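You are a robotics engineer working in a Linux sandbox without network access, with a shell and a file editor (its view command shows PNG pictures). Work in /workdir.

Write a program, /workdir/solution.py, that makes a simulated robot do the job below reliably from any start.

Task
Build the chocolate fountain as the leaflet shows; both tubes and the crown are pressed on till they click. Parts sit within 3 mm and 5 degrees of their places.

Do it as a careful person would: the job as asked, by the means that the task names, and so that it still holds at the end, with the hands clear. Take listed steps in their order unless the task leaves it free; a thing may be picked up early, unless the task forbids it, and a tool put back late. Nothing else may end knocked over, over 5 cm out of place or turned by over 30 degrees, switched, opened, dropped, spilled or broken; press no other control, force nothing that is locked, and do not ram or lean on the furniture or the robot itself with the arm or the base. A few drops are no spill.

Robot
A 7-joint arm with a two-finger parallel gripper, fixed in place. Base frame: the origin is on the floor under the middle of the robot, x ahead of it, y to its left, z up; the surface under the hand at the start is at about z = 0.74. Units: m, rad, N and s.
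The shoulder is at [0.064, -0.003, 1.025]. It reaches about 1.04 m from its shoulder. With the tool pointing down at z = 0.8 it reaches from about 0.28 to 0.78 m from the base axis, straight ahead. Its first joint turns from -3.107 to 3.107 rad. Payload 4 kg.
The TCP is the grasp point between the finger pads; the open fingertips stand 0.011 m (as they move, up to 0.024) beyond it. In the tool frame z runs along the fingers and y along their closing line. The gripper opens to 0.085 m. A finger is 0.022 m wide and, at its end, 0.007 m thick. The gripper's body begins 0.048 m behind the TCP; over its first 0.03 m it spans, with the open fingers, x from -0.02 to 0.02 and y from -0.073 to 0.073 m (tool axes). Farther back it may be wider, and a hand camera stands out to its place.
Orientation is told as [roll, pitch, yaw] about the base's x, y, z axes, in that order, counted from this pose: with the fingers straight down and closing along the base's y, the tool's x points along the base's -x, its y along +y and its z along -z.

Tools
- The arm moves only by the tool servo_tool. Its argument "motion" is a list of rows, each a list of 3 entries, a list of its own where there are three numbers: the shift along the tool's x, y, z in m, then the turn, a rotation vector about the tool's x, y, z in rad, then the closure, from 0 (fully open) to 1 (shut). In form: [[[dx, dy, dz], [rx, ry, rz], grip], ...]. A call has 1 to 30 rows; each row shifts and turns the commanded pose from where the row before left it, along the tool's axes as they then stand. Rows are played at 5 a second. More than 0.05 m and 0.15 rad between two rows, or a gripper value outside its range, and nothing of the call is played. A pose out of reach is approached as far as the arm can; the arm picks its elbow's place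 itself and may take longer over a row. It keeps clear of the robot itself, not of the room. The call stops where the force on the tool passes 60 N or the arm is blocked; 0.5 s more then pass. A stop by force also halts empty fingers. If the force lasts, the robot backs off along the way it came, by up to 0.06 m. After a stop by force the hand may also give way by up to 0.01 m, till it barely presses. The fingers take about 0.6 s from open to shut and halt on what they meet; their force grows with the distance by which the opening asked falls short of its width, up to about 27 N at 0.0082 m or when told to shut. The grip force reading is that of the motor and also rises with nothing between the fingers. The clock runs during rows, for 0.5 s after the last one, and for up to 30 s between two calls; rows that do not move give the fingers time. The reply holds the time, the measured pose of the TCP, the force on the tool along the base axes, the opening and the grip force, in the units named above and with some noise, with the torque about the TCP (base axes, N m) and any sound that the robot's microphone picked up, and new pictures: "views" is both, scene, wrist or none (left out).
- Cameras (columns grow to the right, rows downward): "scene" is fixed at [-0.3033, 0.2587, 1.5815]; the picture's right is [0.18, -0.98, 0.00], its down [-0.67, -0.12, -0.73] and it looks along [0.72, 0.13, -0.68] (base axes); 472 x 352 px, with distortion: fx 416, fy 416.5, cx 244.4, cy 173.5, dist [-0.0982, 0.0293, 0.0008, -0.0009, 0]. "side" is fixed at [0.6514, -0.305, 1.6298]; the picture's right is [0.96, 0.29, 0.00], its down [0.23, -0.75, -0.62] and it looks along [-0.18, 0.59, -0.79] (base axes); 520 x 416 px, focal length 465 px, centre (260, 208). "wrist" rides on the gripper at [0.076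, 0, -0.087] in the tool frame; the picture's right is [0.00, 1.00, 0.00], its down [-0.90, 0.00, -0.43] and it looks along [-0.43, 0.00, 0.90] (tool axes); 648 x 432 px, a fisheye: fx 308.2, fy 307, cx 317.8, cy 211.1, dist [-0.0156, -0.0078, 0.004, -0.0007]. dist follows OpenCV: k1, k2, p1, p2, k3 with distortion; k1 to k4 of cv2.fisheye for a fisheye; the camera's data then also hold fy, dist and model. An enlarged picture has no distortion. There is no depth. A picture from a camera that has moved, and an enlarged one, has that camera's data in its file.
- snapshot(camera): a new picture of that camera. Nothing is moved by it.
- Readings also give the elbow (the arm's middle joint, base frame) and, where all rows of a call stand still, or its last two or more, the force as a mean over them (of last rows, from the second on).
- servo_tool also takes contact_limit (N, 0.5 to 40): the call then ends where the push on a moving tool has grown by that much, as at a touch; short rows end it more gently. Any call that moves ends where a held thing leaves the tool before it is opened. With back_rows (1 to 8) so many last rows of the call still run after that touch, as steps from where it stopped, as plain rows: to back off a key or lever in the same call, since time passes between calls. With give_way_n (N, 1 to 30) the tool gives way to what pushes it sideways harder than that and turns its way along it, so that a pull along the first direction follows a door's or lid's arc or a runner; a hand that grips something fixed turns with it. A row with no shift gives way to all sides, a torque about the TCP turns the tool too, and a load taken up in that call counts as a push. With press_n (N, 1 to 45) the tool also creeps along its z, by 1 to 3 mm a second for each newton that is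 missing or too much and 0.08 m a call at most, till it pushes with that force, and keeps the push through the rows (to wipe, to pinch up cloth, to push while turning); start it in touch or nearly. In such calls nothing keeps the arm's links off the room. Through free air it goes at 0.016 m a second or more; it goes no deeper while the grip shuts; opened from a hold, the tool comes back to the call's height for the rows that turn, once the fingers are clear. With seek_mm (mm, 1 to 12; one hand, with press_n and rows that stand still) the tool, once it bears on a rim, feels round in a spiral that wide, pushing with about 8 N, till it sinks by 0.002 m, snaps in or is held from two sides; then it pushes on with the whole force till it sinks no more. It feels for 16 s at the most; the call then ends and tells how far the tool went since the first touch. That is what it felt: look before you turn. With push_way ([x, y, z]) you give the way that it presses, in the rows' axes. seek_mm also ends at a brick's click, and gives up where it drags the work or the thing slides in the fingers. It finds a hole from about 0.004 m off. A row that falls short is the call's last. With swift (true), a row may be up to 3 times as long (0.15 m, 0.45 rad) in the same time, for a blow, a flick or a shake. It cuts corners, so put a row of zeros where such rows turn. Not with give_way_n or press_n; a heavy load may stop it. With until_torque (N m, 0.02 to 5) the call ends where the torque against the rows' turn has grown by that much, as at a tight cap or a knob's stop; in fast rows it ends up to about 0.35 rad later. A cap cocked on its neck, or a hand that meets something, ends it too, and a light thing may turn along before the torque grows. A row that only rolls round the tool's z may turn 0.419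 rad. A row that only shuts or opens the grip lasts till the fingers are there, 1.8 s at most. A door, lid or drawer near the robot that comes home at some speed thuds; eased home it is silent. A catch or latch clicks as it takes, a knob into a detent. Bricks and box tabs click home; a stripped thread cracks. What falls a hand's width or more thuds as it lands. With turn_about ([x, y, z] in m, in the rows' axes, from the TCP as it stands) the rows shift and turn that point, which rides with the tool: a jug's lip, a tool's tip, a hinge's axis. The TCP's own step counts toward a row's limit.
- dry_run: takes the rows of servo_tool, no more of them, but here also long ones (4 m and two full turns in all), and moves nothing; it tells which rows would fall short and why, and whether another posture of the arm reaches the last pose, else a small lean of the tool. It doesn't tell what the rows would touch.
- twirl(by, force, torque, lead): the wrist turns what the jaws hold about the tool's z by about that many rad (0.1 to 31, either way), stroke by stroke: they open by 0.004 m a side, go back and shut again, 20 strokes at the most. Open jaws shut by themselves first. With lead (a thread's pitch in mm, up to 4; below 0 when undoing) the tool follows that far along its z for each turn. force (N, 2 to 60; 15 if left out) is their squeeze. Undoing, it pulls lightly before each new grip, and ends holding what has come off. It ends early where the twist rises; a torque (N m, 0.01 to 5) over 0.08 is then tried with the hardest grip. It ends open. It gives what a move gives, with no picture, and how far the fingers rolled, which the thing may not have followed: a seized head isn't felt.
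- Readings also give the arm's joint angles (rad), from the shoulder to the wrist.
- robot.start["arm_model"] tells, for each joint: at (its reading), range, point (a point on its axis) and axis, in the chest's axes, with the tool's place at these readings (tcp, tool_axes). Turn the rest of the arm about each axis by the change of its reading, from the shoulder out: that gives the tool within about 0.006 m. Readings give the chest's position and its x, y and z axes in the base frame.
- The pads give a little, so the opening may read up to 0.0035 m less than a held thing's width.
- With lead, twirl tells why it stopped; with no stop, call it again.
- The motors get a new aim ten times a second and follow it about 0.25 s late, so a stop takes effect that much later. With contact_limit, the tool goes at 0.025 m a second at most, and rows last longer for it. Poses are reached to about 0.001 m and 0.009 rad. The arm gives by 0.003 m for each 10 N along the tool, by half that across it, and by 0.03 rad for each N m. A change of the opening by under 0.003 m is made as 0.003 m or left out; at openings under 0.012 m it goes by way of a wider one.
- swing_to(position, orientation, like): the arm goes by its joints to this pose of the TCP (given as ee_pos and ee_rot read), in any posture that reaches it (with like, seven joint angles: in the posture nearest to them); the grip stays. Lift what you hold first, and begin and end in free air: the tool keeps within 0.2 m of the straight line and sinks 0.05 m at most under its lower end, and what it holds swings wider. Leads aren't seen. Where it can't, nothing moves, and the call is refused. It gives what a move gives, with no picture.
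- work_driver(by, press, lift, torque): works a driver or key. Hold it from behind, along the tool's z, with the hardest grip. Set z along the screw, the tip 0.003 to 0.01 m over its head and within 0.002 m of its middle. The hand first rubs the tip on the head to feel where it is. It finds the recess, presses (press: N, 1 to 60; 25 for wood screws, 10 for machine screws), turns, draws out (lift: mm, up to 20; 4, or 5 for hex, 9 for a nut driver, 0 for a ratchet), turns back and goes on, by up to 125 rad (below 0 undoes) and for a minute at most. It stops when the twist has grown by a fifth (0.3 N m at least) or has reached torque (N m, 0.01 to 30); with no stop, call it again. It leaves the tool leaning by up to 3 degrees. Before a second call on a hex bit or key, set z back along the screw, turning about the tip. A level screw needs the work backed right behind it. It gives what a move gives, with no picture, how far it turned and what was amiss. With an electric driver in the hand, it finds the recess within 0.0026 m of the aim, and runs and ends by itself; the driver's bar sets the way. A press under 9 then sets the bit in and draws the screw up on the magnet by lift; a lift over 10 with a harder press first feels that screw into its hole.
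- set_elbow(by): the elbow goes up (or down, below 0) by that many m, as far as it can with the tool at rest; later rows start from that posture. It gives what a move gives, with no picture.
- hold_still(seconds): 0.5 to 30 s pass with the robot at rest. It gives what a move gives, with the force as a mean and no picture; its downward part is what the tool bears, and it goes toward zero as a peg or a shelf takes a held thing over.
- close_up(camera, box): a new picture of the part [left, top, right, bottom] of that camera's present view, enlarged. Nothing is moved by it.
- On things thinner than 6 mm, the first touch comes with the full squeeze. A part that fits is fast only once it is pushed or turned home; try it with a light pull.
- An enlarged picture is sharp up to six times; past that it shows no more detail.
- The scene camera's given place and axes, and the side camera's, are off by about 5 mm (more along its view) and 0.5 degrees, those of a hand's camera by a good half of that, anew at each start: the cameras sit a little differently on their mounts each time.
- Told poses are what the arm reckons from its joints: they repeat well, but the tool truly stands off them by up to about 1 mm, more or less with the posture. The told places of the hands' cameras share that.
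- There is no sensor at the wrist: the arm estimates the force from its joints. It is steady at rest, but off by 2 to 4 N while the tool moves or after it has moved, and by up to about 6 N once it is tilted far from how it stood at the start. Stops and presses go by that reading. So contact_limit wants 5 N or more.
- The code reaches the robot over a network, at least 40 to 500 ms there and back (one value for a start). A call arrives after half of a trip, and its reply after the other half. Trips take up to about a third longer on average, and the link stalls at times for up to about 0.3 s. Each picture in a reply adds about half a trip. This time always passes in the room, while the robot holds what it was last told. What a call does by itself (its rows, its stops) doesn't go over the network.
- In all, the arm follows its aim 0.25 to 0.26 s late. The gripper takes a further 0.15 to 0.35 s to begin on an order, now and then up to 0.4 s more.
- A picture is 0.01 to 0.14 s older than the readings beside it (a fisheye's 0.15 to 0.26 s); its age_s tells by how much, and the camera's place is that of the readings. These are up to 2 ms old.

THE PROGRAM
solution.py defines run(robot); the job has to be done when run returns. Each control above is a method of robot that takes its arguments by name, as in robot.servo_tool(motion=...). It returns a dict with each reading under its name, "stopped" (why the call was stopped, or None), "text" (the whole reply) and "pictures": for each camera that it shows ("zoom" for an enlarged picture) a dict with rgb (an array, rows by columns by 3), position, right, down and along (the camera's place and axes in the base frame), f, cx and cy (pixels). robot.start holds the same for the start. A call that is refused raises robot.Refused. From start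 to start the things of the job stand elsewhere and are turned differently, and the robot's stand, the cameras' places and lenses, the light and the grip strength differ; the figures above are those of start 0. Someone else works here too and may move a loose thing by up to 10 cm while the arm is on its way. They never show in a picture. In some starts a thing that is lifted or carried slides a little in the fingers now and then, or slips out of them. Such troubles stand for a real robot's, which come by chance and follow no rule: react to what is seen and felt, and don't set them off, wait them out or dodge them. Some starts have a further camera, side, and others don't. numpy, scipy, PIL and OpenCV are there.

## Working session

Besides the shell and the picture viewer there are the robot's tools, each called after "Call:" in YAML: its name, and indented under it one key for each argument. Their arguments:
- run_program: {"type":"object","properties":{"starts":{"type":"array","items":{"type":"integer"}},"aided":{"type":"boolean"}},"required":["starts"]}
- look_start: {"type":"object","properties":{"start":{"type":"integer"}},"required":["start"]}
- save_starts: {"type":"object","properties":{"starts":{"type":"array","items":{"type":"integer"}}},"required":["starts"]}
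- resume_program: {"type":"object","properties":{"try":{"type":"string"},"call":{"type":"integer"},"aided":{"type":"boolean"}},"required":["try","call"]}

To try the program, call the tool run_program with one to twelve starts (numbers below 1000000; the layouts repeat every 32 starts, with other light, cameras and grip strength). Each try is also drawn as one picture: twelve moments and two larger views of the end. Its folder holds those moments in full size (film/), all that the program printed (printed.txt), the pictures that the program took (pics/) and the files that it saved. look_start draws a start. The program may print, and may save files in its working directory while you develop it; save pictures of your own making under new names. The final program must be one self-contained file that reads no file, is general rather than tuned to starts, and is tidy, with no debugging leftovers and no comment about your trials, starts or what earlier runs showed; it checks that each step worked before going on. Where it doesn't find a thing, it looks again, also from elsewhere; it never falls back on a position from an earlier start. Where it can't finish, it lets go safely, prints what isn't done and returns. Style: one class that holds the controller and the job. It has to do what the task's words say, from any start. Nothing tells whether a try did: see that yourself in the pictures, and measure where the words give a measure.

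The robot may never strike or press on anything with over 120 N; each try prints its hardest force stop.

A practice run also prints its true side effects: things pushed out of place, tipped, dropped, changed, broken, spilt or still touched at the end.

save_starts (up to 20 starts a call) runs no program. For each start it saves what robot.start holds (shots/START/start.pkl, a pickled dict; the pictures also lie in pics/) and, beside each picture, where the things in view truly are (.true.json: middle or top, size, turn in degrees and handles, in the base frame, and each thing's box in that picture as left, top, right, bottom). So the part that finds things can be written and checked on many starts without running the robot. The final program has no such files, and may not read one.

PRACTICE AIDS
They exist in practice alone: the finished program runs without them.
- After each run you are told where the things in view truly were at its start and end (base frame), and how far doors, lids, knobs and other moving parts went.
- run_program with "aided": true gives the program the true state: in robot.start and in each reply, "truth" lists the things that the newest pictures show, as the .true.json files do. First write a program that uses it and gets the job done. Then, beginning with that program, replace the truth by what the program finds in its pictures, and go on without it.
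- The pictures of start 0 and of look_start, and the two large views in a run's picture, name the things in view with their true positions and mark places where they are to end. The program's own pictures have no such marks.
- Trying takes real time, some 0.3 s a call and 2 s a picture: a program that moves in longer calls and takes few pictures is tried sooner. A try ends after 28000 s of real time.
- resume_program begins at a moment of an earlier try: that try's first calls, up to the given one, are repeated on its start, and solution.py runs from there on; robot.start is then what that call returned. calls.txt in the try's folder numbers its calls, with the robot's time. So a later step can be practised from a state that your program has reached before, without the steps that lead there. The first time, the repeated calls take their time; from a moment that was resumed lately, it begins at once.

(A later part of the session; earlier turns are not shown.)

```bash
cd /workdir && ls -la . dev && cat dev/make.py && cat dev/p1_geom.py dev/p2_parts.py
```

```text
.:
total 36
drwxr-xr-x  7 agent agent 4096 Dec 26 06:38 .
drwxr-xr-x 22 root  root  4096 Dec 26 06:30 ..
drwxr-xr-x  2 agent agent 4096 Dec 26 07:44 dev
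drwxr-xr-x  2 agent agent 4096 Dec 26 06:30 pics
drwxr-xr-x 21 agent agent 4096 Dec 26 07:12 runs
drwxr-xr-x 42 agent agent 4096 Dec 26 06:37 shots
-rw-r--r--  1 agent agent 6688 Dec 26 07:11 solution.py
drwxr-xr-x  3 agent agent 4096 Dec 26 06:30 start0

dev:
total 32548
drwxr-xr-x 2 agent agent    4096 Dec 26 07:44 .
drwxr-xr-x 7 agent agent    4096 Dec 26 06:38 ..
-rw-r--r-- 1 agent agent    5274 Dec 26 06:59 base.py
-rw-r--r-- 1 agent agent    3103 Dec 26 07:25 bundle.py
-rw-r--r-- 1 agent agent    1930 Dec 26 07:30 d1.py
-rw-r--r-- 1 agent agent    1430 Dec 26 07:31 d2.py
-rw-r--r-- 1 agent agent    1730 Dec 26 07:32 d3.py
-rw-r--r-- 1 agent agent     461 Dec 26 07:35 d4.py
-rw-r--r-- 1 agent agent     983 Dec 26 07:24 dv.py
-rw-r--r-- 1 agent agent     898 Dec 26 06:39 e1.py
-rw-r--r-- 1 agent agent    1082 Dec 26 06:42 e2.py
-rw-r--r-- 1 agent agent    1929 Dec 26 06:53 e3.py
-rw-r--r-- 1 agent agent    2024 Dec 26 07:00 e4.py
-rw-r--r-- 1 agent agent    2390 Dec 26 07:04 e5.py
-rw-r--r-- 1 agent agent    1414 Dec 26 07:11 e6.py
-rw-r--r-- 1 agent agent    2387 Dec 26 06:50 geo.py
-rw-r--r-- 1 agent agent    1563 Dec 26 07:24 m3.py
-rw-r--r-- 1 agent agent    1460 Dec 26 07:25 m4.py
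-rw-r--r-- 1 agent agent     676 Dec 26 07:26 m5.py
-rw-r--r-- 1 agent agent     964 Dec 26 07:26 m6.py
-rw-r--r-- 1 agent agent 3948843 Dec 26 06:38 m_scene0.png
-rw-r--r-- 1 agent agent 4072227 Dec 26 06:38 m_scene1.png
-rw-r--r-- 1 agent agent 4108245 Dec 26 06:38 m_side0.png
-rw-r--r-- 1 agent agent 4025318 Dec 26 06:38 m_side1.png
-rw-r--r-- 1 agent agent     313 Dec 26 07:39 make.py
-rw-r--r-- 1 agent agent    2815 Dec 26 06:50 meas.pkl
-rw-r--r-- 1 agent agent    3545 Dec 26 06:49 meas.py
-rw-r--r-- 1 agent agent    2890 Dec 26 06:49 meas2.py
-rw-r--r-- 1 agent agent     730 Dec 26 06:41 mont.py
-rw-r--r-- 1 agent agent  439954 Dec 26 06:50 o_017.png
-rw-r--r-- 1 agent agent  396003 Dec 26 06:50 o_018.png
-rw-r--r-- 1 agent agent  456825 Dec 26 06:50 o_023.png
-rw-r--r-- 1 agent agent  398475 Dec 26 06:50 o_024.png
-rw-r--r-- 1 agent agent  428446 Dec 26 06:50 o_029.png
-rw-r--r-- 1 agent agent  421183 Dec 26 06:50 o_035.png
-rw-r--r-- 1 agent agent  413986 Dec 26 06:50 o_040.png
-rw-r--r-- 1 agent agent  388297 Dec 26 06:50 o_041.png
-rw-r--r-- 1 agent agent  467879 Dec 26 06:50 o_046.png
-rw-r--r-- 1 agent agent  410884 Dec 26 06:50 o_047.png
-rw-r--r-- 1 agent agent  424925 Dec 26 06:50 o_052.png
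-rw-r--r-- 1 agent agent  410906 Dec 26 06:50 o_057.png
-rw-r--r-- 1 agent agent  421816 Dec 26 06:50 o_062.png
-rw-r--r-- 1 agent agent  409551 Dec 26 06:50 o_067.png
-rw-r--r-- 1 agent agent  434643 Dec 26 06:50 o_072.png
-rw-r--r-- 1 agent agent  418320 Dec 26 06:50 o_077.png
-rw-r--r-- 1 agent agent  405162 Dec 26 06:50 o_082.png
-rw-r--r-- 1 agent agent  424302 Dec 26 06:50 o_088.png
-rw-r--r-- 1 agent agent  408386 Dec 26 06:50 o_093.png
-rw-r--r-- 1 agent agent  407852 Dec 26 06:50 o_098.png
-rw-r--r-- 1 agent agent    7688 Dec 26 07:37 p1_geom.py
-rw-r--r-- 1 agent agent    3350 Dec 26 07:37 p2_parts.py
-rw-r--r-- 1 agent agent   10513 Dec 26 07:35 p3_vision.py
-rw-r--r-- 1 agent agent   32623 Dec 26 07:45 p4_job.py
-rw-r--r-- 1 agent agent    1998 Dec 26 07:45 pl1.py
-rw-r--r-- 1 agent agent     932 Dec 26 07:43 pl2.py
-rw-r--r-- 1 agent agent    1145 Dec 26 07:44 pl3.py
-rw-r--r-- 1 agent agent    1515 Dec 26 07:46 pl_a.txt
-rw-r--r-- 1 agent agent    1542 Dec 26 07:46 pl_b.txt
-rw-r--r-- 1 agent agent   54174 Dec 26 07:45 sol.py
-rw-r--r-- 1 agent agent     556 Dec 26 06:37 summ.py
-rw-r--r-- 1 agent agent   39821 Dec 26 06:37 summ.txt
-rw-r--r-- 1 agent agent     997 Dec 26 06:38 summ2.py
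-rw-r--r-- 1 agent agent  972614 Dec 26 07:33 t.png
-rw-r--r-- 1 agent agent 3793249 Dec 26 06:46 t1.png
-rw-r--r-- 1 agent agent 3677677 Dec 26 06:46 t2.png
import sys
s=''.join(open('/workdir/dev/'+f).read() for f in('p1_geom.py','p2_parts.py','p3_vision.py','p4_job.py'))
open('/workdir/dev/sol.py','w').write(s)
if len(sys.argv)>1:
    for f in sys.argv[1:]:
        if f!='final': s+='\n'+open('/workdir/dev/'+f).read()
    open('/workdir/solution.py','w').write(s)
"""Builds the chocolate fountain, finding every part with the hand camera."""
from types import SimpleNamespace

import cv2
import numpy as np
from scipy.ndimage import maximum_filter, maximum_filter1d, uniform_filter1d
from scipy.spatial.transform import Rotation

MM = 0.001
DEG = np.pi / 180
TABLE = 0.74
X, Y, Z = np.eye(3)


# ---------------------------------------------------------------- poses (4 x 4, may be stacked)

def shift(vector):
    vector = np.asarray(vector, float)
    pose = np.tile(np.eye(4), vector.shape[:-1] + (1, 1))
    pose[..., :3, 3] = vector
    return pose


def turn(axis, angle=1.0):
    vector = np.asarray(angle, float)[..., None] * axis
    pose = shift(0 * vector)
    pose[..., :3, :3] = Rotation.from_rotvec(vector.reshape(-1, 3)).as_matrix().reshape(vector.shape + (3,))
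    return pose


def carry(pose, points):
    return points @ np.swapaxes(pose[..., :3, :3], -1, -2) + pose[..., None, :3, 3]


def rotvec(pose):
    return Rotation.from_matrix(pose[:3, :3]).as_rotvec()


def twisted(pose, twist, pivot):
    """The pose turned by twist[3:] about the pivot and shifted by twist[:3]."""
    return shift(pivot + twist[:3]) @ turn(twist[3:]) @ shift(-pivot) @ pose


def norm(vectors):
    return np.linalg.norm(vectors, axis=-1)


inv = np.linalg.inv


# ---------------------------------------------------------------- shapes

def circle(radius, height, count):
    angle = np.arange(count) * 2 * np.pi / count
    return np.column_stack([radius * np.cos(angle), radius * np.sin(angle), np.full(count, height)])


def strand(points):
    """Edge samples (middles and directions) of a line through the points."""
    points = np.asarray(points, float)
    step = np.diff(points, axis=0)
    return np.hstack([points[:-1] + step / 2, step / norm(step)[:, None]])


def square(side, height, count):
    corners = circle(side / np.sqrt(2), height, 8)[[1, 3, 5, 7, 1]]
    return np.vstack([strand(np.linspace(a, b, count + 1)) for a, b in zip(corners, corners[1:])])


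def helix(radius, start, end, pitch, phase):
    height = np.linspace(start, end, round(20 * (end - start) / pitch))
    angle = phase + 2 * np.pi * (height - start) / pitch
    return strand(np.column_stack([radius * np.cos(angle), radius * np.sin(angle), height]))


def turned_cloud(profile):
    """Points all over the surface of a turned profile."""
    profile = np.array(profile, float)
    return np.vstack([circle(radius, height, 3 + int(radius / 1.4))
                      for a, b in zip(profile, np.roll(profile, -1, axis=0))
                      for radius, height in np.linspace(a, b, 1 + int(norm(b - a) / 9), endpoint=False)])


def sheet(corner, side, other_side, spacing):
    """Points all over a parallelogram."""
    along, across = (np.linspace(0 * X, way, 2 + int(norm(way) / spacing)) for way in np.array([side, other_side]))
    return (corner + along[:, None] + across).reshape(-1, 3)


def shape(name, profile=(), wires=(), cloud=None, **facts):
    """A thing, from its turned (radius, height) profile, counter-clockwise, and its other edges, all in mm."""
    cloud = (turned_cloud(profile) if cloud is None else cloud) * MM
    profile = np.reshape(profile, (-1, 2)) * MM
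    step = np.roll(profile, -1, axis=0) - profile
    normal = np.column_stack([step[:, 1], -step[:, 0]]) / norm(step)[:, None]
    edges = [wire * [MM, MM, MM, 1, 1, 1] for wire in wires]
    lifts = [np.zeros((len(wire), 3)) for wire in wires]
    for (radius, height), after, before in zip(profile, normal, np.roll(normal, 1, axis=0)):
        if radius > 0 and after @ before < np.cos(20 * DEG):
            count = int(300 * np.sqrt(radius))
            edges.append(np.hstack([circle(radius, height, count), np.cross(Z, circle(1, 0, count))]))
            lifts.append(circle(*(after + before), count))
    return SimpleNamespace(name=name, profile=profile, step=step, normal=normal, edges=np.vstack(edges),
                           lifts=np.vstack(lifts), cloud=cloud, radius=norm(cloud[:, :2]).max(),
                           height=cloud[:, 2].max(), **facts)


def middle(part, pose):
    return pose[:3, 3] + pose[:3, 2] * part.height / 2


def resting(part, place, tilt=0.0, yaw=0.0):
    """The pose of a part that lies on the table with its middle over the place."""
    pose = turn(Z, yaw) @ turn(Y, tilt) @ shift(-part.height / 2 * Z)
    return shift([place[0], place[1], TABLE - carry(pose, part.cloud)[:, 2].min()]) @ pose


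def outline(part, pose, eye):
    """Points and directions of the edges that the part shows to the eye, its own cover aside."""
    eye = carry(inv(pose), eye[None])[0]
    edges, lifts = [part.edges], [part.lifts]
    for start, step, (out, up) in zip(part.profile, part.step, part.normal):
        graze = (start[0] - up * (eye[2] - start[1]) / max(out, 1e-6)) / max(np.hypot(*eye[:2]), 1e-6)
        count = int(norm(step) / 0.003)
        if out > 0.05 and abs(graze) < 1 and count:
            for angle in np.arctan2(eye[1], eye[0]) + np.arccos(graze) * np.array([-1, 1]):
                plane = np.array([[np.cos(angle), np.sin(angle), 0], Z])
                edges.append(strand(np.linspace(start, start + step, count + 1) @ plane))
                lifts.append(np.tile([out, up] @ plane, (count, 1)))
    edges, lifts = np.vstack(edges), np.vstack(lifts)
    edges = edges[~covered(part, edges[:, :3] + 1e-4 * lifts, eye)]
    return carry(pose, edges[:, :3]), edges[:, 3:] @ pose[:3, :3].T


def covered(part, points, eye):
    """Which points (in the part's frame) the part's turned surface hides from the eye."""
    ray = eye - points
    out, up = part.normal.T
    radius = (part.normal * part.profile).sum(axis=1) - up * points[:, 2:]
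    growth = -up * ray[:, 2:]
    a = out ** 2 * (ray[:, :2] ** 2).sum(axis=1)[:, None] - growth ** 2
    b = out ** 2 * (points * ray)[:, :2].sum(axis=1)[:, None] - radius * growth
    c = out ** 2 * (points[:, :2] ** 2).sum(axis=1)[:, None] - radius ** 2
    root = np.sqrt(np.maximum(b * b - a * c, 0))
    hidden = np.zeros(len(points), bool)
    for sign in (-1, 1):
        t = (sign * root - b) / np.where(np.abs(a) < 1e-15, 1e-15, a)
        hit = points[:, None] + t[..., None] * ray[:, None]
        offset = np.stack([norm(hit[..., :2]), hit[..., 2]], axis=-1) - part.profile
        along = (offset * part.step).sum(axis=-1) / norm(part.step) ** 2
        on_face = (np.abs((offset * part.normal).sum(axis=-1)) < 1e-6) & (along >= 0) & (along <= 1)
        hidden |= (on_face & (t > 0) & (t < 1)).any(axis=1)
    return hidden


def fingertip(gap):
    """How far the fingertips stand beyond the TCP."""
    return 0.024 - 0.013 * (gap / 0.085) ** 3.3


def hand_boxes(gap):
    """The hand as boxes (low and high corner) in the tool frame: three for each finger, then the body."""
    half, tip = gap / 2 / MM, fingertip(gap) / MM
    finger = np.array([[[-11, half, tip - 22], [11, half + 8, tip]],
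                       [[-14, half, tip - 46], [14, half + 22, tip - 22]],
                       [[-20, min(half, 10 + half / 6), -48], [20, half + 40, tip - 46]]])
    body = [[[-20, -73, -100], [20, 73, -46]], [[-42, -42, -350], [42, 42, -78]],
            [[-58, -17, -128], [-36, 17, -87]], [[40, -15, -135], [100, 15, -85]],
            [[20, -46, -175], [83, 46, -135]]]
    return np.vstack([finger, np.sort(finger * [1, -1, 1], axis=1), body]) * MM


def behind(boxes, points, eye):
    """Which points the boxes hide from the eye."""
    t = (boxes[:, None] - eye) / (points - eye + 1e-12)[None, :, None]
    enter, leave = t.min(axis=2).max(axis=-1), t.max(axis=2).min(axis=-1)
    return ((enter < leave) & (enter < 1) & (leave > 0)).any(axis=0)


# ---------------------------------------------------------------- the parts
# tint: the mix of log colours in which it stands out; ring: radius and height of its clearest circle;
# rests: the tilts at which it stays on the table; band: low end, high end and width of where it is gripped;
# seat: the height of its foot above the table in the finished fountain.

def tier(name, radius, height, collar, seat):
    dome = [(collar + (radius - collar) * t, (height - 12) * (1 - t * t)) for t in np.linspace(1, 0, 7)]
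    profile = [(radius - 2, 0), *dome, (collar, height), (collar - 3.05, height), (collar - 3.05, height - 13)]
    return shape(name, profile, tint=None, ring=(collar - 1.5, height), rests=(0,),
                 band=(height - 10.5, height, 2 * collar), seat=seat, clicks=False)


RED, WOOD, CREAM = (1, -1, 0), (0.5, 0.5, -1), (0.6, 0.6, -0.7)
BASE_TOP = 62 * MM
BASE = shape('base', [(0, 0), (72, 0), (69, 55.7), (62, 62), (10, 62), (10, 80), (8, 82), (0, 82)],
             cloud=turned_cloud([(0, 0), (75, 0), (69, 62), (10, 62), (10, 82), (5, 82), (5, 98), (0, 98)]),
             tint=RED, rests=(0,), seat=0)
PIN = shape('pin', [(0, 80), (10, 80), (8, 82), (0, 82)], wires=[square(7, 95, 8), square(4, 98, 6)])
STAND = shape('auger stand', wires=[square(70, 24, 16)], tint=WOOD, rests=(0,),
              cloud=np.vstack([sheet((-35, -35, height), 70 * X, 70 * Y, 9) for height in (0, 12, 24)]))
LEAFLET = shape('leaflet', wires=[strand(np.linspace((-96.5, -210, 0), (-96.5, 210, 0), 40))]
                + [strand(np.linspace((-96.5, y, 0), (0, y, 265), 25)) for y in (-210, 210)],
                cloud=np.vstack([sheet((x, -210, 0), 420 * Y, (-x, 0, 265), 15) for x in (-96.5, 96.5)]))
PEDESTAL = turned_cloud([(110, -250), (110, -110), (60, -110), (60, 70), (0, 70)])[::4] * MM
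BASIN = shape('basin', [(10.5, 0), (62, 0), (86, 26), (86, 28), (82, 28), (60.3, 4), (13.5, 4), (13.5, 18.6),
                        (12.3, 20), (10.5, 20)],
              tint=None, ring=(84, 28), rests=(0,), band=(6.5, 18.6, 27), seat=62, clicks=False)
AUGER = shape('auger', [(0, 0), (8.5, 0), (8.5, 19), (4.5, 19), (4.5, 131), (3, 133), (0, 133)],
              wires=[helix(12.6, 21.6, 117, 21, 0)],
              cloud=turned_cloud([(0, 0), (8.5, 0), (12.5, 20), (12.5, 118), (4.5, 118), (4.5, 133), (0, 133)]),
              tint=CREAM, rests=(90,), band=(120.5, 131, 9), seat=82, clicks=False)
LONG_TUBE = shape('long tube', [(14, 0), (16.5, 0), (16.5, 52), (20.5, 52), (20.5, 56), (16.5, 56), (16.5, 96.5),
                                (15.3, 98), (14, 98)],
                  tint=RED, rests=(85.6, 0, 180), band=(58, 96, 33), seat=66, clicks=True)
STEPPED_TUBE = shape('stepped tube', [(17, 0), (24, 0), (24, 4), (20, 4), (20, 35), (19, 36), (16.5, 36), (16.5, 68.5),
                                      (15.3, 70), (14, 70), (14, 14), (17, 14)],
                     tint=RED, rests=(96.6, 0, 180), band=(6, 35, 40), seat=150, clicks=True)
CROWN = shape('crown', [(17, 0), (20, 0), (20, 12), (26, 22), (26, 24), (24, 24), (14, 14), (14, 10), (17, 10)],
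              tint=None, ring=(25, 24), rests=(0,), band=(13, 24, 52), seat=210, clicks=True)
STEPS = [BASIN, AUGER, LONG_TUBE, tier('large tier', 62, 34, 20, 102), STEPPED_TUBE,
         tier('medium tier', 50, 31, 23.6, 136), tier('small tier', 38, 28, 20, 171), CROWN]
```

```bash
cd /workdir && cat dev/p3_vision.py
```

```text
# ---------------------------------------------------------------- pictures

def camera_pose(picture):
    pose = shift(picture['position'])
    pose[:3, :3] = Rotation.from_matrix(np.column_stack([picture[k] for k in ('right', 'down', 'along')])).as_matrix()
    return pose


def make_view(picture, mount):
    """A picture with its lens, its corrected pose and its colour gradients."""
    fisheye = picture.get('model') == 'fisheye'
    rgb = cv2.GaussianBlur(np.asarray(picture['rgb'], np.float32), (0, 0), 0.7 if fisheye else 1.2)
    down, right = np.gradient(rgb, axis=(0, 1))
    tensor = np.dstack([(a * b).sum(axis=2) for a, b in ((right, right), (right, down), (down, down))])
    grain = max(np.sqrt(np.median(tensor[..., 0] + tensor[..., 2])), 0.4)
    return SimpleNamespace(pose=camera_pose(picture) @ mount, rgb=rgb, tensor=tensor / np.float32(grain ** 2),
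                           focal=np.array([picture['f'], picture.get('fy') or picture['f']]),
                           centre=np.array([picture['cx'], picture['cy']]), size=np.array(rgb.shape[1::-1]),
                           lens=picture['dist'] if fisheye else None)


def project(view, points):
    ray = (points - view.pose[:3, 3]) @ view.pose[:3, :3]
    if view.lens is None:
        return ray[..., :2] / np.maximum(ray[..., 2:], 1e-3) * view.focal + view.centre
    off = norm(ray[..., :2]) + 1e-12
    angle = np.arctan2(off, ray[..., 2])
    angle = angle * np.polyval([*view.lens[::-1], 1], np.minimum(angle, 1.2) ** 2)
    return ray[..., :2] * (angle / off)[..., None] * view.focal + view.centre


def in_frame(view, pixels):
    inside = ((pixels > 2) & (pixels < view.size - 3)).all(axis=-1)
    return inside if view.lens is None else inside & (norm((pixels - view.centre) / view.focal) < 1.0)


def sample(image, pixels):
    return cv2.remap(image, pixels.astype(np.float32), None, cv2.INTER_LINEAR)


def find_edges(view, points, directions, reach):
    """Looks across each model edge; gives the normals, the strength of the edges met and their offsets."""
    pixels = project(view, points)
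    along = project(view, points + 1e-4 * directions) - pixels
    u, v = (along / (norm(along)[:, None] + 1e-12)).T
    normals = np.column_stack([-v, u])
    offsets = np.arange(-reach, reach + 1.0)
    xx, xy, yy = sample(view.tensor, pixels[:, None] + offsets[:, None] * normals[:, None]).transpose(2, 1, 0)
    across = np.maximum(xx * v * v - 2 * xy * u * v + yy * u * u, 0)
    strength = np.maximum(np.sqrt(across) - 2 * np.sqrt(np.maximum(xx + yy - across, 0)) - 0.5, 0).T
    across = np.sqrt(across).T
    left, right = np.roll(across, 1, axis=1), np.roll(across, -1, axis=1)
    peak = (across > left) & (across >= right)
    peak[:, [0, -1]] = False
    offsets = offsets + peak * (right - left) / (2 * np.maximum(2 * across - left - right, 1e-6))
    return normals, peak * strength / (strength + 1.5), offsets


def slopes(view, points, normals, pivot, freedom):
    """How far each edge moves across itself in the picture for each of the allowed twists."""
    moves = freedom[:, None, :3] + np.cross(freedom[:, None, 3:], points - pivot)
    return ((project(view, points + 1e-3 * moves) - project(view, points)) * normals).sum(axis=-1).T * 1e3


def match(view, shown, pose, pivot, freedom):
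    """Moves a model till its edges lie on the picture's.

    shown(pose) gives the model's visible edges. The rows of freedom are the twists about the pivot by which
    the pose may be off. Gives the pose, the share of the edges that were met and the pose's spread.
    """
    random = np.random.default_rng(0)
    state = np.zeros(len(freedom))
    prior = np.eye(len(freedom))
    width, rounds = np.inf, 0
    while rounds < 4:
        points, directions = shown(twisted(pose, state @ freedom, pivot))
        if len(points) < 16:
            return SimpleNamespace(pose=pose, score=0.0, count=0, spread=prior)
        normals, strength, offsets = find_edges(view, points, directions, 4)
        slope = slopes(view, points, normals, pivot, freedom)
        width = min(width / 2.2, np.sqrt((slope ** 2).sum(axis=1).mean()))
        if width > 1:
            reach, blur = int(2.5 * width) + 3, int(width / 5) * 2 + 3
            strength = find_edges(view, points, directions, reach)[1]
            strength = uniform_filter1d(maximum_filter1d(strength, blur), blur)
            spread = inv(slope.T @ slope / (len(points) * width ** 2) + prior)
            steps = random.multivariate_normal(0 * state, spread, 300 * len(state))
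            steps[0] = 0
            column = np.clip(np.rint(steps @ slope.T) + reach, 0, 2 * reach).astype(int)
            merit = strength[np.arange(len(points)), column].mean(axis=1) - 0.002 * norm(state + steps) ** 2
            state = state + steps[merit.argmax()]
            continue
        rounds += 1
        pull = strength * np.exp(-(offsets / (3.0 - 0.4 * rounds)) ** 2)
        pick = np.arange(len(points)), pull.argmax(axis=1)
        weight = pull[pick] * 40 / len(points)
        spread = inv(slope.T @ (slope * weight[:, None]) + prior)
        state = state + spread @ (slope.T @ (weight * offsets[pick]) - state)
    return SimpleNamespace(pose=twisted(pose, state @ freedom, pivot), score=pull[pick].mean(), count=len(points),
                           spread=spread)


def freedom(x=0.0, y=0.0, z=0.0, roll=0.0, pitch=0.0, yaw=0.0, frame=np.eye(4)):
    """Twists along and about a frame's axes, in mm and degrees."""
    sizes = np.array([x * MM, y * MM, z * MM, roll * DEG, pitch * DEG, yaw * DEG])
    return (np.diag(sizes) @ np.kron(np.eye(2), frame[:3, :3].T))[sizes > 0]


def solve_mount(cameras, spots, height):
    """The camera's true seat, from one point of known height as seen from several told camera poses.

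    Gives the correction to the told pose, the point and the largest miss.
    """
    rows, values = [np.diag([0.1, 0.1, 0.1, 0.04, 0.04, 0.04, 0, 0, 0.5])], [np.r_[np.zeros(8), 0.5 * height]]
    for camera, spot in zip(cameras, spots):
        axes, seen = camera[:3, :3], carry(inv(camera), spot[None])[0]
        rows.append(np.hstack([axes, axes @ np.cross(np.eye(3), seen).T, -np.eye(3)]))
        values.append(-spot)
    rows, values = np.vstack(rows), np.concatenate(values)
    result = np.linalg.lstsq(rows, values, rcond=None)[0]
    return shift(result[:3]) @ turn(result[3:6]), result[6:], np.abs(rows @ result - values)[9:].max()


def plan_view(view, height, cell):
    """The picture laid out on a level plane below the camera: the plane's points, their colours and which are seen."""
    steps = np.arange(-0.45, 0.45, cell)
    points = np.dstack([*np.meshgrid(view.pose[0, 3] + steps, view.pose[1, 3] + steps),
                        np.full((len(steps),) * 2, TABLE + height)])
    pixels = project(view, points)
    return points, sample(view.rgb, pixels), in_frame(view, pixels)


def ring_votes(view, part):
    """How well a circle of the part's size fits the picture's edges at each point of the table."""
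    cell = 0.0016
    points, rgb, seen = plan_view(view, part.ring[1] * MM, cell)
    down, right = np.gradient(rgb, axis=(0, 1))
    field = ((right + 1j * down) ** 2).sum(axis=2)
    field *= seen / (np.abs(field) + 6)
    steps = np.arange(-int(part.ring[0] * MM / cell) - 3, int(part.ring[0] * MM / cell) + 4) * cell
    offset = steps + 1j * steps[:, None]
    kernel = np.exp(-((np.abs(offset) - part.ring[0] * MM) / 0.002) ** 2)
    kernel = kernel / kernel.sum() * np.exp(2j * np.angle(offset))
    votes = sum(cv2.filter2D(np.float32(f), -1, np.float32(k))
                for f, k in ((field.real, kernel.real), (field.imag, kernel.imag)))
    return points, votes


def tint_votes(view, part, tilt):
    """How much a patch of the part's outline stands out in its colour, at each point of the table."""
    cell, size = 0.003, 71
    points, rgb, seen = plan_view(view, middle(part, resting(part, (0, 0), tilt))[2] - TABLE, cell)
    tint = np.log(rgb + 8) @ np.float32(part.tint)
    tint = np.clip(tint - np.median(tint[seen]), 0, 0.5) * seen
    votes = []
    for yaw in np.arange(0, 180, 15 if np.sin(tilt) > 0.5 else 180) * DEG:
        corners = np.int32(np.rint(carry(resting(part, (0, 0), tilt, yaw), part.cloud)[:, :2] / cell)) + size // 2
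        inside = cv2.fillConvexPoly(np.zeros((size, size), np.float32), cv2.convexHull(corners), 1)
        around = cv2.dilate(inside, np.ones((7, 7))) - inside
        votes.append(cv2.filter2D(tint, -1, inside / inside.sum() - around / around.sum()))
    return points, np.max(votes, axis=0)


def hints(view, part):
    """Places on the table where the picture hints at the part, the likeliest first."""
    found = []
    for tilt in np.array(part.rests) * DEG:
        points, votes = ring_votes(view, part) if part.tint is None else tint_votes(view, part, tilt)
        peaks = (votes == maximum_filter(votes, 15)) & (votes > (0.55 if part.tint is None else 0.13))
        found += zip(votes[peaks], points[peaks])
    return [point for _, point in sorted(found, key=lambda entry: -entry[0])]


def leaflet_pose(views):
    """The pose at which the leaflet's front is most clearly brighter than what lies around it."""
    foot, ridge = np.array([-0.0965, 0, 0]), 0.265 * Z
    rim = [(foot + y * Y, np.array([0.02, 0, 0.02]), -0.02 * X) for y in np.linspace(-0.18, 0.18, 9)]
    rim += [(foot + (ridge - foot) * t + 0.21 * side, -0.02 * side, 0.02 * side)
            for t in np.linspace(0.1, 0.7, 5) for side in (Y, -Y)]
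    probes = np.array([[point + inward, point + outward] for point, inward, outward in rim]).reshape(-1, 3)
    images = [np.log(cv2.GaussianBlur(cv2.dilate(view.rgb, np.ones((3, 3))).sum(axis=2), (0, 0), 3) + 20)
              for view in views]
    centre = np.array([np.arctan2(*np.mean([view.pose[1::-1, 3] for view in views], axis=0)), 0.85, 0])
    for span in ([1.4, 0.35, 1.0], [0.1, 0.06, 0.2]):
        trials = centre + np.random.default_rng(0).uniform(-1, 1, (20000, 3)) * span
        poses = turn(Z, trials[:, 0]) @ shift(trials[:, 1:2] * X + TABLE * Z) @ turn(Z, trials[:, 2])
        votes = np.zeros(len(poses))
        for view, image in zip(views, images):
            pixels = project(view, carry(poses, probes))
            light, seen = sample(image, pixels), in_frame(view, pixels)
            votes += (np.clip(light[:, ::2] - light[:, 1::2], -0.4, 0.4) * seen[:, ::2] * seen[:, 1::2]).sum(axis=1)
        centre = trials[votes.argmax()]
    return poses[votes.argmax()]
```

```bash
cd /workdir && sed -n 1,420p dev/p4_job.py
```

```text
# ---------------------------------------------------------------- grips

HAND_MARGINS = np.array([1, 2, 2, 1, 2, 2, 3, 6, 6, 6, 6]) * MM  # the least room for each box of the hand
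HAND_COMFORT = np.array([4, 6, 5, 4, 6, 5, 10, 25, 25, 25, 25]) * MM  # the further room that is worth having
GRIPS = [(0.016, 0.009, 0.0), (0.007, 0.009, 0.8), (0.007, 0.005, 1.6)]  # spare opening, depth past the axis, cost
SWING = np.array([0.8, 0.6, 1.0, 0.9, 1.2, 0.9, 2.2])  # the most that each joint turns in one swing
LOOKOUTS = [(0, 0.52), (35, 0.52), (-35, 0.52), (0, 0.38), (-35, 0.72), (0, 0.72), (35, 0.72), (70, 0.52),
            (35, 0.38), (-35, 0.38), (-70, 0.52)]  # bearing in degrees from the base's, and distance
FOUND = 0.3  # the share of its edges that a part has to show in an enlarged picture
STANDOFF = 0.09
LIFT = 0.06


def grip_pose(part, lean, depth):
    """The tool's pose in the part's frame, leaning from the part's axis, with the pads on the part's band."""
    low, high, width = np.array(part.band) * MM
    sin, cos = np.sin(lean), np.cos(lean)
    across = -0.008 * sin if high - low < 0.015 else 0.0
    room = (high - low) / 2 - (0.011 - abs(across)) * abs(sin)
    along = fingertip(width) - min(depth, room / max(cos, 0.01))
    return shift((low + high) / 2 * Z) @ turn(Y, -lean) @ turn(X, np.pi) @ shift([-across, 0, -along])


def seat_pose(part, base):
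    return base @ shift(part.seat * MM * Z)


def upright(pose):
    return pose[2, 2] > 0.9


class FountainBuilder:
    """Finds the parts, then takes them one by one and seats them on the base."""

    def __init__(self, robot):
        self.robot = robot
        self.read(robot.start)
        model = robot.start['arm_model']
        points = np.array(model['point'] + [model['tcp']]) @ robot.start['chest axes'] + robot.start['chest position']
        self.shoulder = np.r_[points[0, :2], points[1, 2]]
        self.links = norm(np.diff(points[[1, 3, 5, 7]], axis=0))
        self.limits = np.array(model['range'])
        self.lens = make_view(robot.start['pictures']['wrist'], np.eye(4))
        self.camera = inv(self.tool) @ self.lens.pose
        self.mount = np.eye(4)
        self.closure = 0.0
        self.heading = self.bearing(self.tool[:3, 3])
        self.things = {part.name: part for part in (BASE, STAND, LEAFLET, *STEPS)}
        self.places = {}
        self.vacated = []
        self.built = []
        self.held = None
        self.grip = None
        self.opening = 0.0
        self.pin_yaw = 0.0
        self.auger_is_loose = False

    # ------------------------------------------------------------ moving

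    def read(self, reply):
        self.reply = reply
        self.tool = (shift(reply['ee_pos']) @ turn(Rotation.from_euler('xyz', reply['ee_rot']).as_rotvec())
                     @ turn(Y, np.pi))
        self.joints = np.array(reply['joint angles'])
        self.gap = reply['finger_gap']
        return reply

    def act(self, control, **arguments):
        """Runs one control and notices if the held part has left the fingers."""
        reply = self.read(control(**arguments))
        if self.held and self.gap < self.held.band[2] * MM * 0.5:
            part, self.held = self.held, None
            raise RuntimeError(f'the {part.name} slipped out of the fingers')
        return reply

    def pause(self, seconds=0.5):
        return self.act(self.robot.hold_still, seconds=seconds)

    def set_gap(self, gap):
        self.closure = float(np.clip(1 - gap / 0.085, 0, 1))
        self.act(self.robot.servo_tool, motion=[[[0, 0, 0], [0, 0, 0], self.closure]] * 4)

    def glide(self, target, step=0.015, **options):
        """Moves the tool straight to the target; tells whether it got there without a stop."""
        way = inv(self.tool) @ target
        count = int(max(norm(way[:3, 3]) / step, norm(rotvec(way)) / 0.08)) + 1
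        twist = rotvec(way) / count
        rows = [[(way[:3, 3] @ turn(twist, index)[:3, :3] / count).tolist(), twist.tolist(), self.closure]
                for index in range(count)]
        return not any(self.act(self.robot.servo_tool, motion=rows[first:first + 30], **options)['stopped']
                       for first in range(0, count, 30))

    def settle_at(self, target):
        """Takes out what is left of the way to a target close by."""
        for _ in range(3):
            way = inv(self.tool) @ target
            if norm(way[:3, 3]) < 0.5 * MM and norm(rotvec(way)) < 0.006:
                return
            self.glide(target, step=0.004)

    def bearing(self, point):
        return np.arctan2(point[1] - self.shoulder[1], point[0] - self.shoulder[0])

    def forward(self, joints):
        """Tool poses for joint angles."""
        pose = shift(self.shoulder)
        for index, axis in enumerate((Z, Y, -Z, Y, -Z, Y, -Z)):
            pose = pose @ turn(axis, joints[..., index])
            if index % 2:
                pose = pose @ shift(self.links[index // 2] * Z)
        return pose @ turn(Z, np.pi)

    def inverse(self, tools):
        """Joint angles, elbow up, for tool poses."""
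        upper, lower, hand = self.links
        wrist = tools[..., :3, 3] - hand * tools[..., :3, 2] - self.shoulder
        elbow = np.arccos(np.clip((norm(wrist) ** 2 - upper ** 2 - lower ** 2) / (2 * upper * lower), -1, 1))
        swing = np.arctan2(wrist[..., 1], wrist[..., 0])
        lift = (np.arctan2(norm(wrist[..., :2]), wrist[..., 2])
                - np.arctan2(lower * np.sin(elbow), upper + lower * np.cos(elbow)))
        rest = turn(Y, -lift - elbow) @ turn(Z, -swing) @ tools
        return np.stack([swing, lift, 0 * lift, elbow, -np.arctan2(rest[..., 1, 2], rest[..., 0, 2]),
                         np.arccos(np.clip(rest[..., 2, 2], -1, 1)), np.arctan2(rest[..., 2, 1], rest[..., 2, 0])], -1)

    def strain(self, paths):
        """How awkward each path of tool poses is for the arm; infinite where it cannot follow."""
        joints = self.inverse(paths)
        slack = np.minimum(joints - self.limits[:, 0], self.limits[:, 1] - joints)
        slack[..., 3] = np.minimum(slack[..., 3], joints[..., 3] - 0.25)
        slack[..., 5] = np.minimum(slack[..., 5], joints[..., 5] - 0.1)
        slack = slack.min(axis=(-1, -2))
        jump = np.abs(np.diff(joints, axis=-2, prepend=joints[..., :1, :])).max(axis=(-1, -2))
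        cost = 4 * np.maximum(0.4 - slack, 0) + 0.1 * np.abs(joints[..., [4, 6]]).max(axis=-2).sum(axis=-1) + 0.5 * jump
        return np.where((slack > 0.08) & (jump < 1.0), cost, np.inf)

    def obstacles(self, without=()):
        clouds = [carry(pose, self.things[name].cloud) for name, pose in self.places.items() if name not in without]
        return np.vstack([PEDESTAL + self.shoulder, *clouds])

    def room(self, tool, gap, points, load=None):
        """The distance from each box of the hand, and from a load (part, grip), to the table and the points."""
        boxes = hand_boxes(gap)
        near = carry(inv(tool), points[norm(points - tool[:3, 3] + 0.1 * tool[:3, 2]) < 0.3])
        outside = np.maximum(np.maximum(boxes[:, :1] - near, near - boxes[:, 1:]), 0)
        room = np.minimum(np.sqrt((outside ** 2).sum(axis=-1).min(axis=1, initial=1)),
                          (boxes * tool[2, :3]).min(axis=1).sum(axis=1) + tool[2, 3] - TABLE)
        if load:
            part, grip = load
            near = carry(inv(grip), near)
            outside = [norm(near[:, :2]) - part.radius, np.abs(near[:, 2] - part.height / 2) - part.height / 2]
            room = np.r_[room, min(np.hypot(*np.maximum(outside, 0)).min(initial=1),
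                                   carry(tool @ grip, part.cloud)[:, 2].min() - TABLE)]
        return room

    def crowding(self, path, gap, points):
        """How close the hand comes to things along a path; infinite where it would touch."""
        room = np.ones(len(HAND_MARGINS))
        for tool in path:
            room = np.minimum(room, self.room(tool, gap, points) - HAND_MARGINS)
            if room.min() < 0:
                return np.inf
        return 0.5 * ((1 - np.minimum(room / HAND_COMFORT, 1)) ** 2).sum()

    def easiest(self, paths, gap, points):
        """The cost and index of the best of several paths."""
        strain = self.strain(paths)
        best = np.inf, None
        for index in np.argsort(strain):
            if strain[index] >= best[0]:
                break
            best = min(best, (strain[index] + self.crowding(paths[index], gap, points), index), key=lambda b: b[0])
        return best

    def travel(self, target):
        """Swings through free air to the target, raising the arm over what is in the way."""
        points = self.obstacles()
        load = (self.held, self.grip) if self.held else None
        start, goal = self.joints, self.inverse(target)
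        margins = [0.7 * self.room(self.forward(end), self.gap, points, load).min() for end in (start, goal)]
        raised = np.eye(7)[1]
        for first, second in sorted(np.ndindex(7, 7), key=lambda pair: max(pair) + sum(pair)):
            corners = [start, start - 0.12 * first * raised, goal - 0.12 * second * raised, goal]
            tools = self.forward(np.vstack([np.linspace(a, b, 2 + int(np.abs(b - a).max() / 0.05))
                                            for a, b in zip(corners, corners[1:])]))
            needed = np.min([margin + 0.25 * norm(tools[:, :3, 3] - end[:3, 3])
                             for margin, end in zip(margins, tools[[0, -1]])], axis=0, initial=0.035)
            if all(self.room(tool, self.gap, points, load).min() >= need for tool, need in zip(tools, needed)):
                break
        else:
            raise RuntimeError('there is no free way for the arm')
        stops = [a + (b - a) * share for a, b in zip(corners, corners[1:])
                 for share in np.linspace(0, 1, 1 + int(np.ceil((np.abs(b - a) / SWING).max())))[1:]]
        for joints in stops[:-1]:
            self.swing(self.forward(joints), joints)
        self.swing(target, goal)
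        self.pause()

    def swing(self, target, joints):
        angles = Rotation.from_matrix((target @ turn(Y, np.pi))[:3, :3]).as_euler('xyz')
        reply = self.act(self.robot.swing_to, position=target[:3, 3].tolist(), orientation=angles.tolist(),
                         like=joints.tolist())
        if reply['stopped']:
            raise RuntimeError(f"the arm was stopped on its way ({reply['stopped']})")

    # ------------------------------------------------------------ seeing

    def view_from(self, tool):
        return SimpleNamespace(**{**vars(self.lens), 'pose': tool @ self.camera @ self.mount})

    def snapshot(self):
        return make_view(self.act(self.robot.snapshot, camera='wrist')['pictures']['wrist'], self.mount)

    def zoom(self, points):
        """An enlarged picture of the points."""
        view = self.view_from(self.tool)
        pixels = project(view, points)
        low, high = pixels.min(axis=0), pixels.max(axis=0)
        half = np.clip((high - low).max() / 2, 54, 200)
        centre = np.clip((low + high) / 2, half, view.size - half)
        box = np.rint([*(centre - half), *(centre + half)]).astype(int).tolist()
        return make_view(self.act(self.robot.close_up, camera='wrist', box=box)['pictures']['zoom'], self.mount)

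    def zoom_on(self, part, pose, margin=0.015):
        cloud = carry(pose, part.cloud)
        return self.zoom(np.vstack([cloud + margin * way for way in (X, -X, Y, -Y)]))

    def visible(self, view, tool, part, pose):
        """The part's edges that are in the picture and hidden neither by the hand nor by other things."""
        eye = view.pose[:3, 3]
        points, directions = outline(part, pose, eye)
        keep = in_frame(view, project(view, points)) & ~behind(hand_boxes(self.gap), carry(inv(tool), points),
                                                               carry(inv(tool), eye[None])[0])
        others = [(other, self.places[other.name]) for other in (BASE, *self.built)
                  if other.name in self.places and upright(pose) and part is not self.held
                  and norm(self.places[other.name][:2, 3] - pose[:2, 3]) < 0.02]
        for other, place in others + ([(self.held, tool @ self.grip)] if self.held else []):
            if other is not part:
                keep &= ~covered(other, carry(inv(place), points + 0.002 * (eye - points) / norm(eye - points)[:, None]),
                                 carry(inv(place), eye[None])[0])
        return points[keep], directions[keep]

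    def fit(self, view, part, pose, play, pivot=None):
        return match(view, lambda moved: self.visible(view, self.tool, part, moved), pose,
                     middle(part, pose) if pivot is None else pivot, play)

    def fit_on_table(self, view, part, pose, reach=5.0):
        """Fits a part that rests on the table near the pose."""
        lying = abs(pose[2, 2]) < 0.9
        play = freedom(reach, reach, 1.5, yaw=8 if lying or part in (STAND, AUGER) else 0)
        if part is AUGER and lying:
            play = np.vstack([play, freedom(yaw=25, frame=pose)])
        return self.fit(view, part, pose, play)

    def identify(self, view, place, tint):
        """The loose part of this colour that fits best at the place, with its fit."""
        fits = []
        for part in (BASE, STAND, *STEPS):
            if part.tint == tint and part not in self.built:
                for tilt in np.array(part.rests) * DEG:
                    yaws = range(0, 360, 20) if np.sin(tilt) > 0.5 else range(0, 90, 15) if part is STAND else [0]
                    spins = range(0, 360, 90) if part is AUGER else [0]
                    fits += [(part, self.fit_on_table(view, part, resting(part, place, tilt, yaw * DEG)
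                                                      @ turn(Z, spin * DEG), 7.0))
                             for yaw in yaws for spin in spins]
        return max(fits, key=lambda entry: entry[1].score * min(entry[1].count / 100, 1))

    def missing(self):
        wanted = [BASE, STAND, *STEPS] if AUGER not in self.built else [BASE, *STEPS]
        return [part for part in wanted if part.name not in self.places and part is not self.held]

    def taken(self, view, place):
        """Whether the place, as seen in the view, lies on a thing that is known."""
        spot = project(view, place)
        for name, pose in self.places.items():
            hull = cv2.convexHull(np.float32(project(view, carry(pose, self.things[name].cloud))))
            if cv2.pointPolygonTest(hull, spot.tolist(), False) > 0:
                return True
        return False

    def search(self, view):
        """Looks closely at whatever hints at a missing part in the present view."""
        tried = []
        for wanted in self.missing():
            if wanted is AUGER and not self.auger_is_loose:
                continue
            for place in hints(view, wanted)[:8]:
                if wanted.name in self.places:
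                    break
                if self.taken(view, place) or not 0.22 < norm(place[:2]) < 1.1 or any(
                        tint == wanted.tint and norm(place[:2] - other[:2]) < 0.015 for tint, other in tried):
                    continue
                if wanted.tint is None and self.identify(view, place, None)[1].score < 0.28:
                    continue
                tried.append((wanted.tint, place))
                close = self.zoom(place + circle(max(wanted.radius, 0.065) + 0.02, 0, 12))
                part, found = self.identify(close, place, wanted.tint)
                if found.score > FOUND:
                    self.note(part, found.pose)

    def note(self, part, pose):
        """Records where a part is; the fountain moves with its base, and the auger with its stand."""
        if part is BASE:
            pose = shift([*pose[:2, 3], TABLE]) @ turn(Z, self.pin_yaw)
            self.places.update({other.name: seat_pose(other, pose) for other in self.built})
        if part is STAND and not self.auger_is_loose:
            self.places[AUGER.name] = pose @ shift(0.008 * Z)
        self.places[part.name] = pose

    def forget(self, part):
        gone = [part] + (self.built if part is BASE else [AUGER] if part is STAND and not self.auger_is_loose else [])
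        for thing in gone:
            self.places.pop(thing.name, None)

    def overlook(self, place, height=0.42):
        """Takes the camera to look straight down on a place, or as near to that as the arm gets."""
        bearing, distance = self.bearing(place), norm(place[:2] - self.shoulder[:2])
        poses = np.array([turn(Z, bearing) @ shift([np.clip(distance, 0.38, 0.72) - back, 0, TABLE + height + up])
                          @ turn(Y, -26 * DEG) @ turn(X, np.pi) @ shift(-self.camera[:3, 3])
                          for back, up in ((0, 0), (0, 0.06), (0.08, 0.06), (0.16, 0.12))])
        points = self.obstacles()
        for pose in shift([*self.shoulder[:2], 0]) @ poses:
            if np.isfinite(self.strain(pose[None])) and self.room(pose, self.gap, points).min() > 0.04:
                return self.travel(pose)
        raise RuntimeError('there is no room to look from')

    def around(self, angle, distance):
        return self.shoulder + distance * np.array([np.cos(self.heading + angle), np.sin(self.heading + angle), 0])

    def survey(self):
        """Looks over the table, from more and more places, till no part is missing."""
        for angle, distance in LOOKOUTS:
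            if not self.missing():
                return
            self.overlook(self.around(angle * DEG, distance), 0.5)
            self.search(self.snapshot())

    def first_survey(self):
        """Finds the leaflet, which the arm has to keep clear of, and all parts."""
        self.glide(shift(max(TABLE + 0.36 - self.tool[2, 3], 0) * Z) @ self.tool, step=0.03)
        self.set_gap(0)
        views = []
        for angle, distance in LOOKOUTS[:3]:
            self.overlook(self.around(angle * DEG, distance), 0.5)
            views.append(self.snapshot())
            self.places[LEAFLET.name] = leaflet_pose(views)
            self.search(views[-1])
            if len(views) == 1 and BASE.name in self.places:
                self.heading = self.bearing(self.places[BASE.name][:3, 3])
        self.survey()

    def calibrate(self):
        """Works out how the camera really sits on the hand by looking at the base with the wrist turned."""
        top = self.places[BASE.name][:3, 3] + BASE_TOP * Z
        looks = [(0.2, -1.5), (0.1, -2.0), (0.1, 0.0), (0.1, 2.0), (0.2, 1.5)]
        paths = np.array([[shift(top) @ turn(Z, self.bearing(top)) @ turn(Y, -lean) @ turn(X, np.pi)
                           @ shift(-distance * Z) @ turn(Z, spin) for distance, spin in looks]
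                          for lean in np.arange(0, 40, 8) * DEG])
        cameras, spots = [], []
        for tool in paths[np.argmax(np.isfinite(self.strain(paths[:, :, None]).sum(axis=1)))]:
            self.travel(tool)
            view = self.zoom_on(BASE, self.places[BASE.name])
            found = self.fit(view, BASE, self.places[BASE.name], freedom(7, 7, 5))
            if found.score < FOUND:
                self.forget(BASE)
                raise RuntimeError('the base is no longer where it was')
            cameras.append(view.pose @ inv(self.mount))
            spots.append(carry(cameras[-1] @ inv(view.pose) @ found.pose, BASE_TOP * Z[None])[0])
        mount, top, miss = solve_mount(cameras, spots, TABLE + BASE_TOP)
        if miss > 1.5 * MM:
            raise RuntimeError('the looks at the base do not agree')
        self.mount = mount
        self.note(BASE, shift(top))

    def find_pin(self):
        """Measures how the square pin is turned."""
        yaws = []
        for height, aside in ((0.27, 0.0), (0.28, 0.04), (0.28, -0.04), (0.33, 0.0)):
            self.overlook(self.places[BASE.name][:3, 3] + aside * Y, height)
            self.check_fountain()
            base = self.places[BASE.name]
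            view = self.zoom(carry(base, PIN.cloud))
            found = max((self.fit(view, PIN, base @ turn(Z, yaw * DEG), freedom(1, 1, 1, yaw=8))
                         for yaw in range(0, 90, 10)), key=lambda fit: fit.score)
            yaw = np.exp(4j * np.arctan2(found.pose[1, 0], found.pose[0, 0]))
            agreeing = [other for other in yaws if abs(np.angle(yaw / other)) < 4 * 3 * DEG]
            if agreeing:
                self.pin_yaw = np.angle(yaw + agreeing[0]) / 4
                return self.note(BASE, base)
            yaws.append(yaw)
        raise RuntimeError('the turn of the pin cannot be made out')

    def landmark(self):
        """The part by which the fountain's place is measured."""
        return BASIN if BASIN in self.built else BASE

    def check_fountain(self):
        """Measures the fountain's place anew from where the camera is."""
        part = self.landmark()
        pose = self.places[part.name]
        found = self.fit(self.zoom_on(part, pose), part, pose, freedom(4, 4, 1))
        if found.score < FOUND:
            self.forget(BASE)
            raise RuntimeError('the fountain is no longer where it was')
        self.note(BASE, found.pose)

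    def measure(self, part):
        """Measures a loose part's pose anew from where the camera is."""
        in_stand = part is AUGER and not self.auger_is_loose
        thing = STAND if in_stand else part
        pose = self.places[part.name]
        view = self.zoom(np.vstack([carry(self.places[one.name], one.cloud) + 0.015 * way
                                    for one in (part, thing) for way in (X, -X, Y, -Y)]))
        found = self.fit_on_table(view, thing, self.places[thing.name])
        if found.score < FOUND:
            self.forget(thing)
            raise RuntimeError(f'the {thing.name} is no longer where it was')
        self.note(thing, found.pose)
        if in_stand:
```

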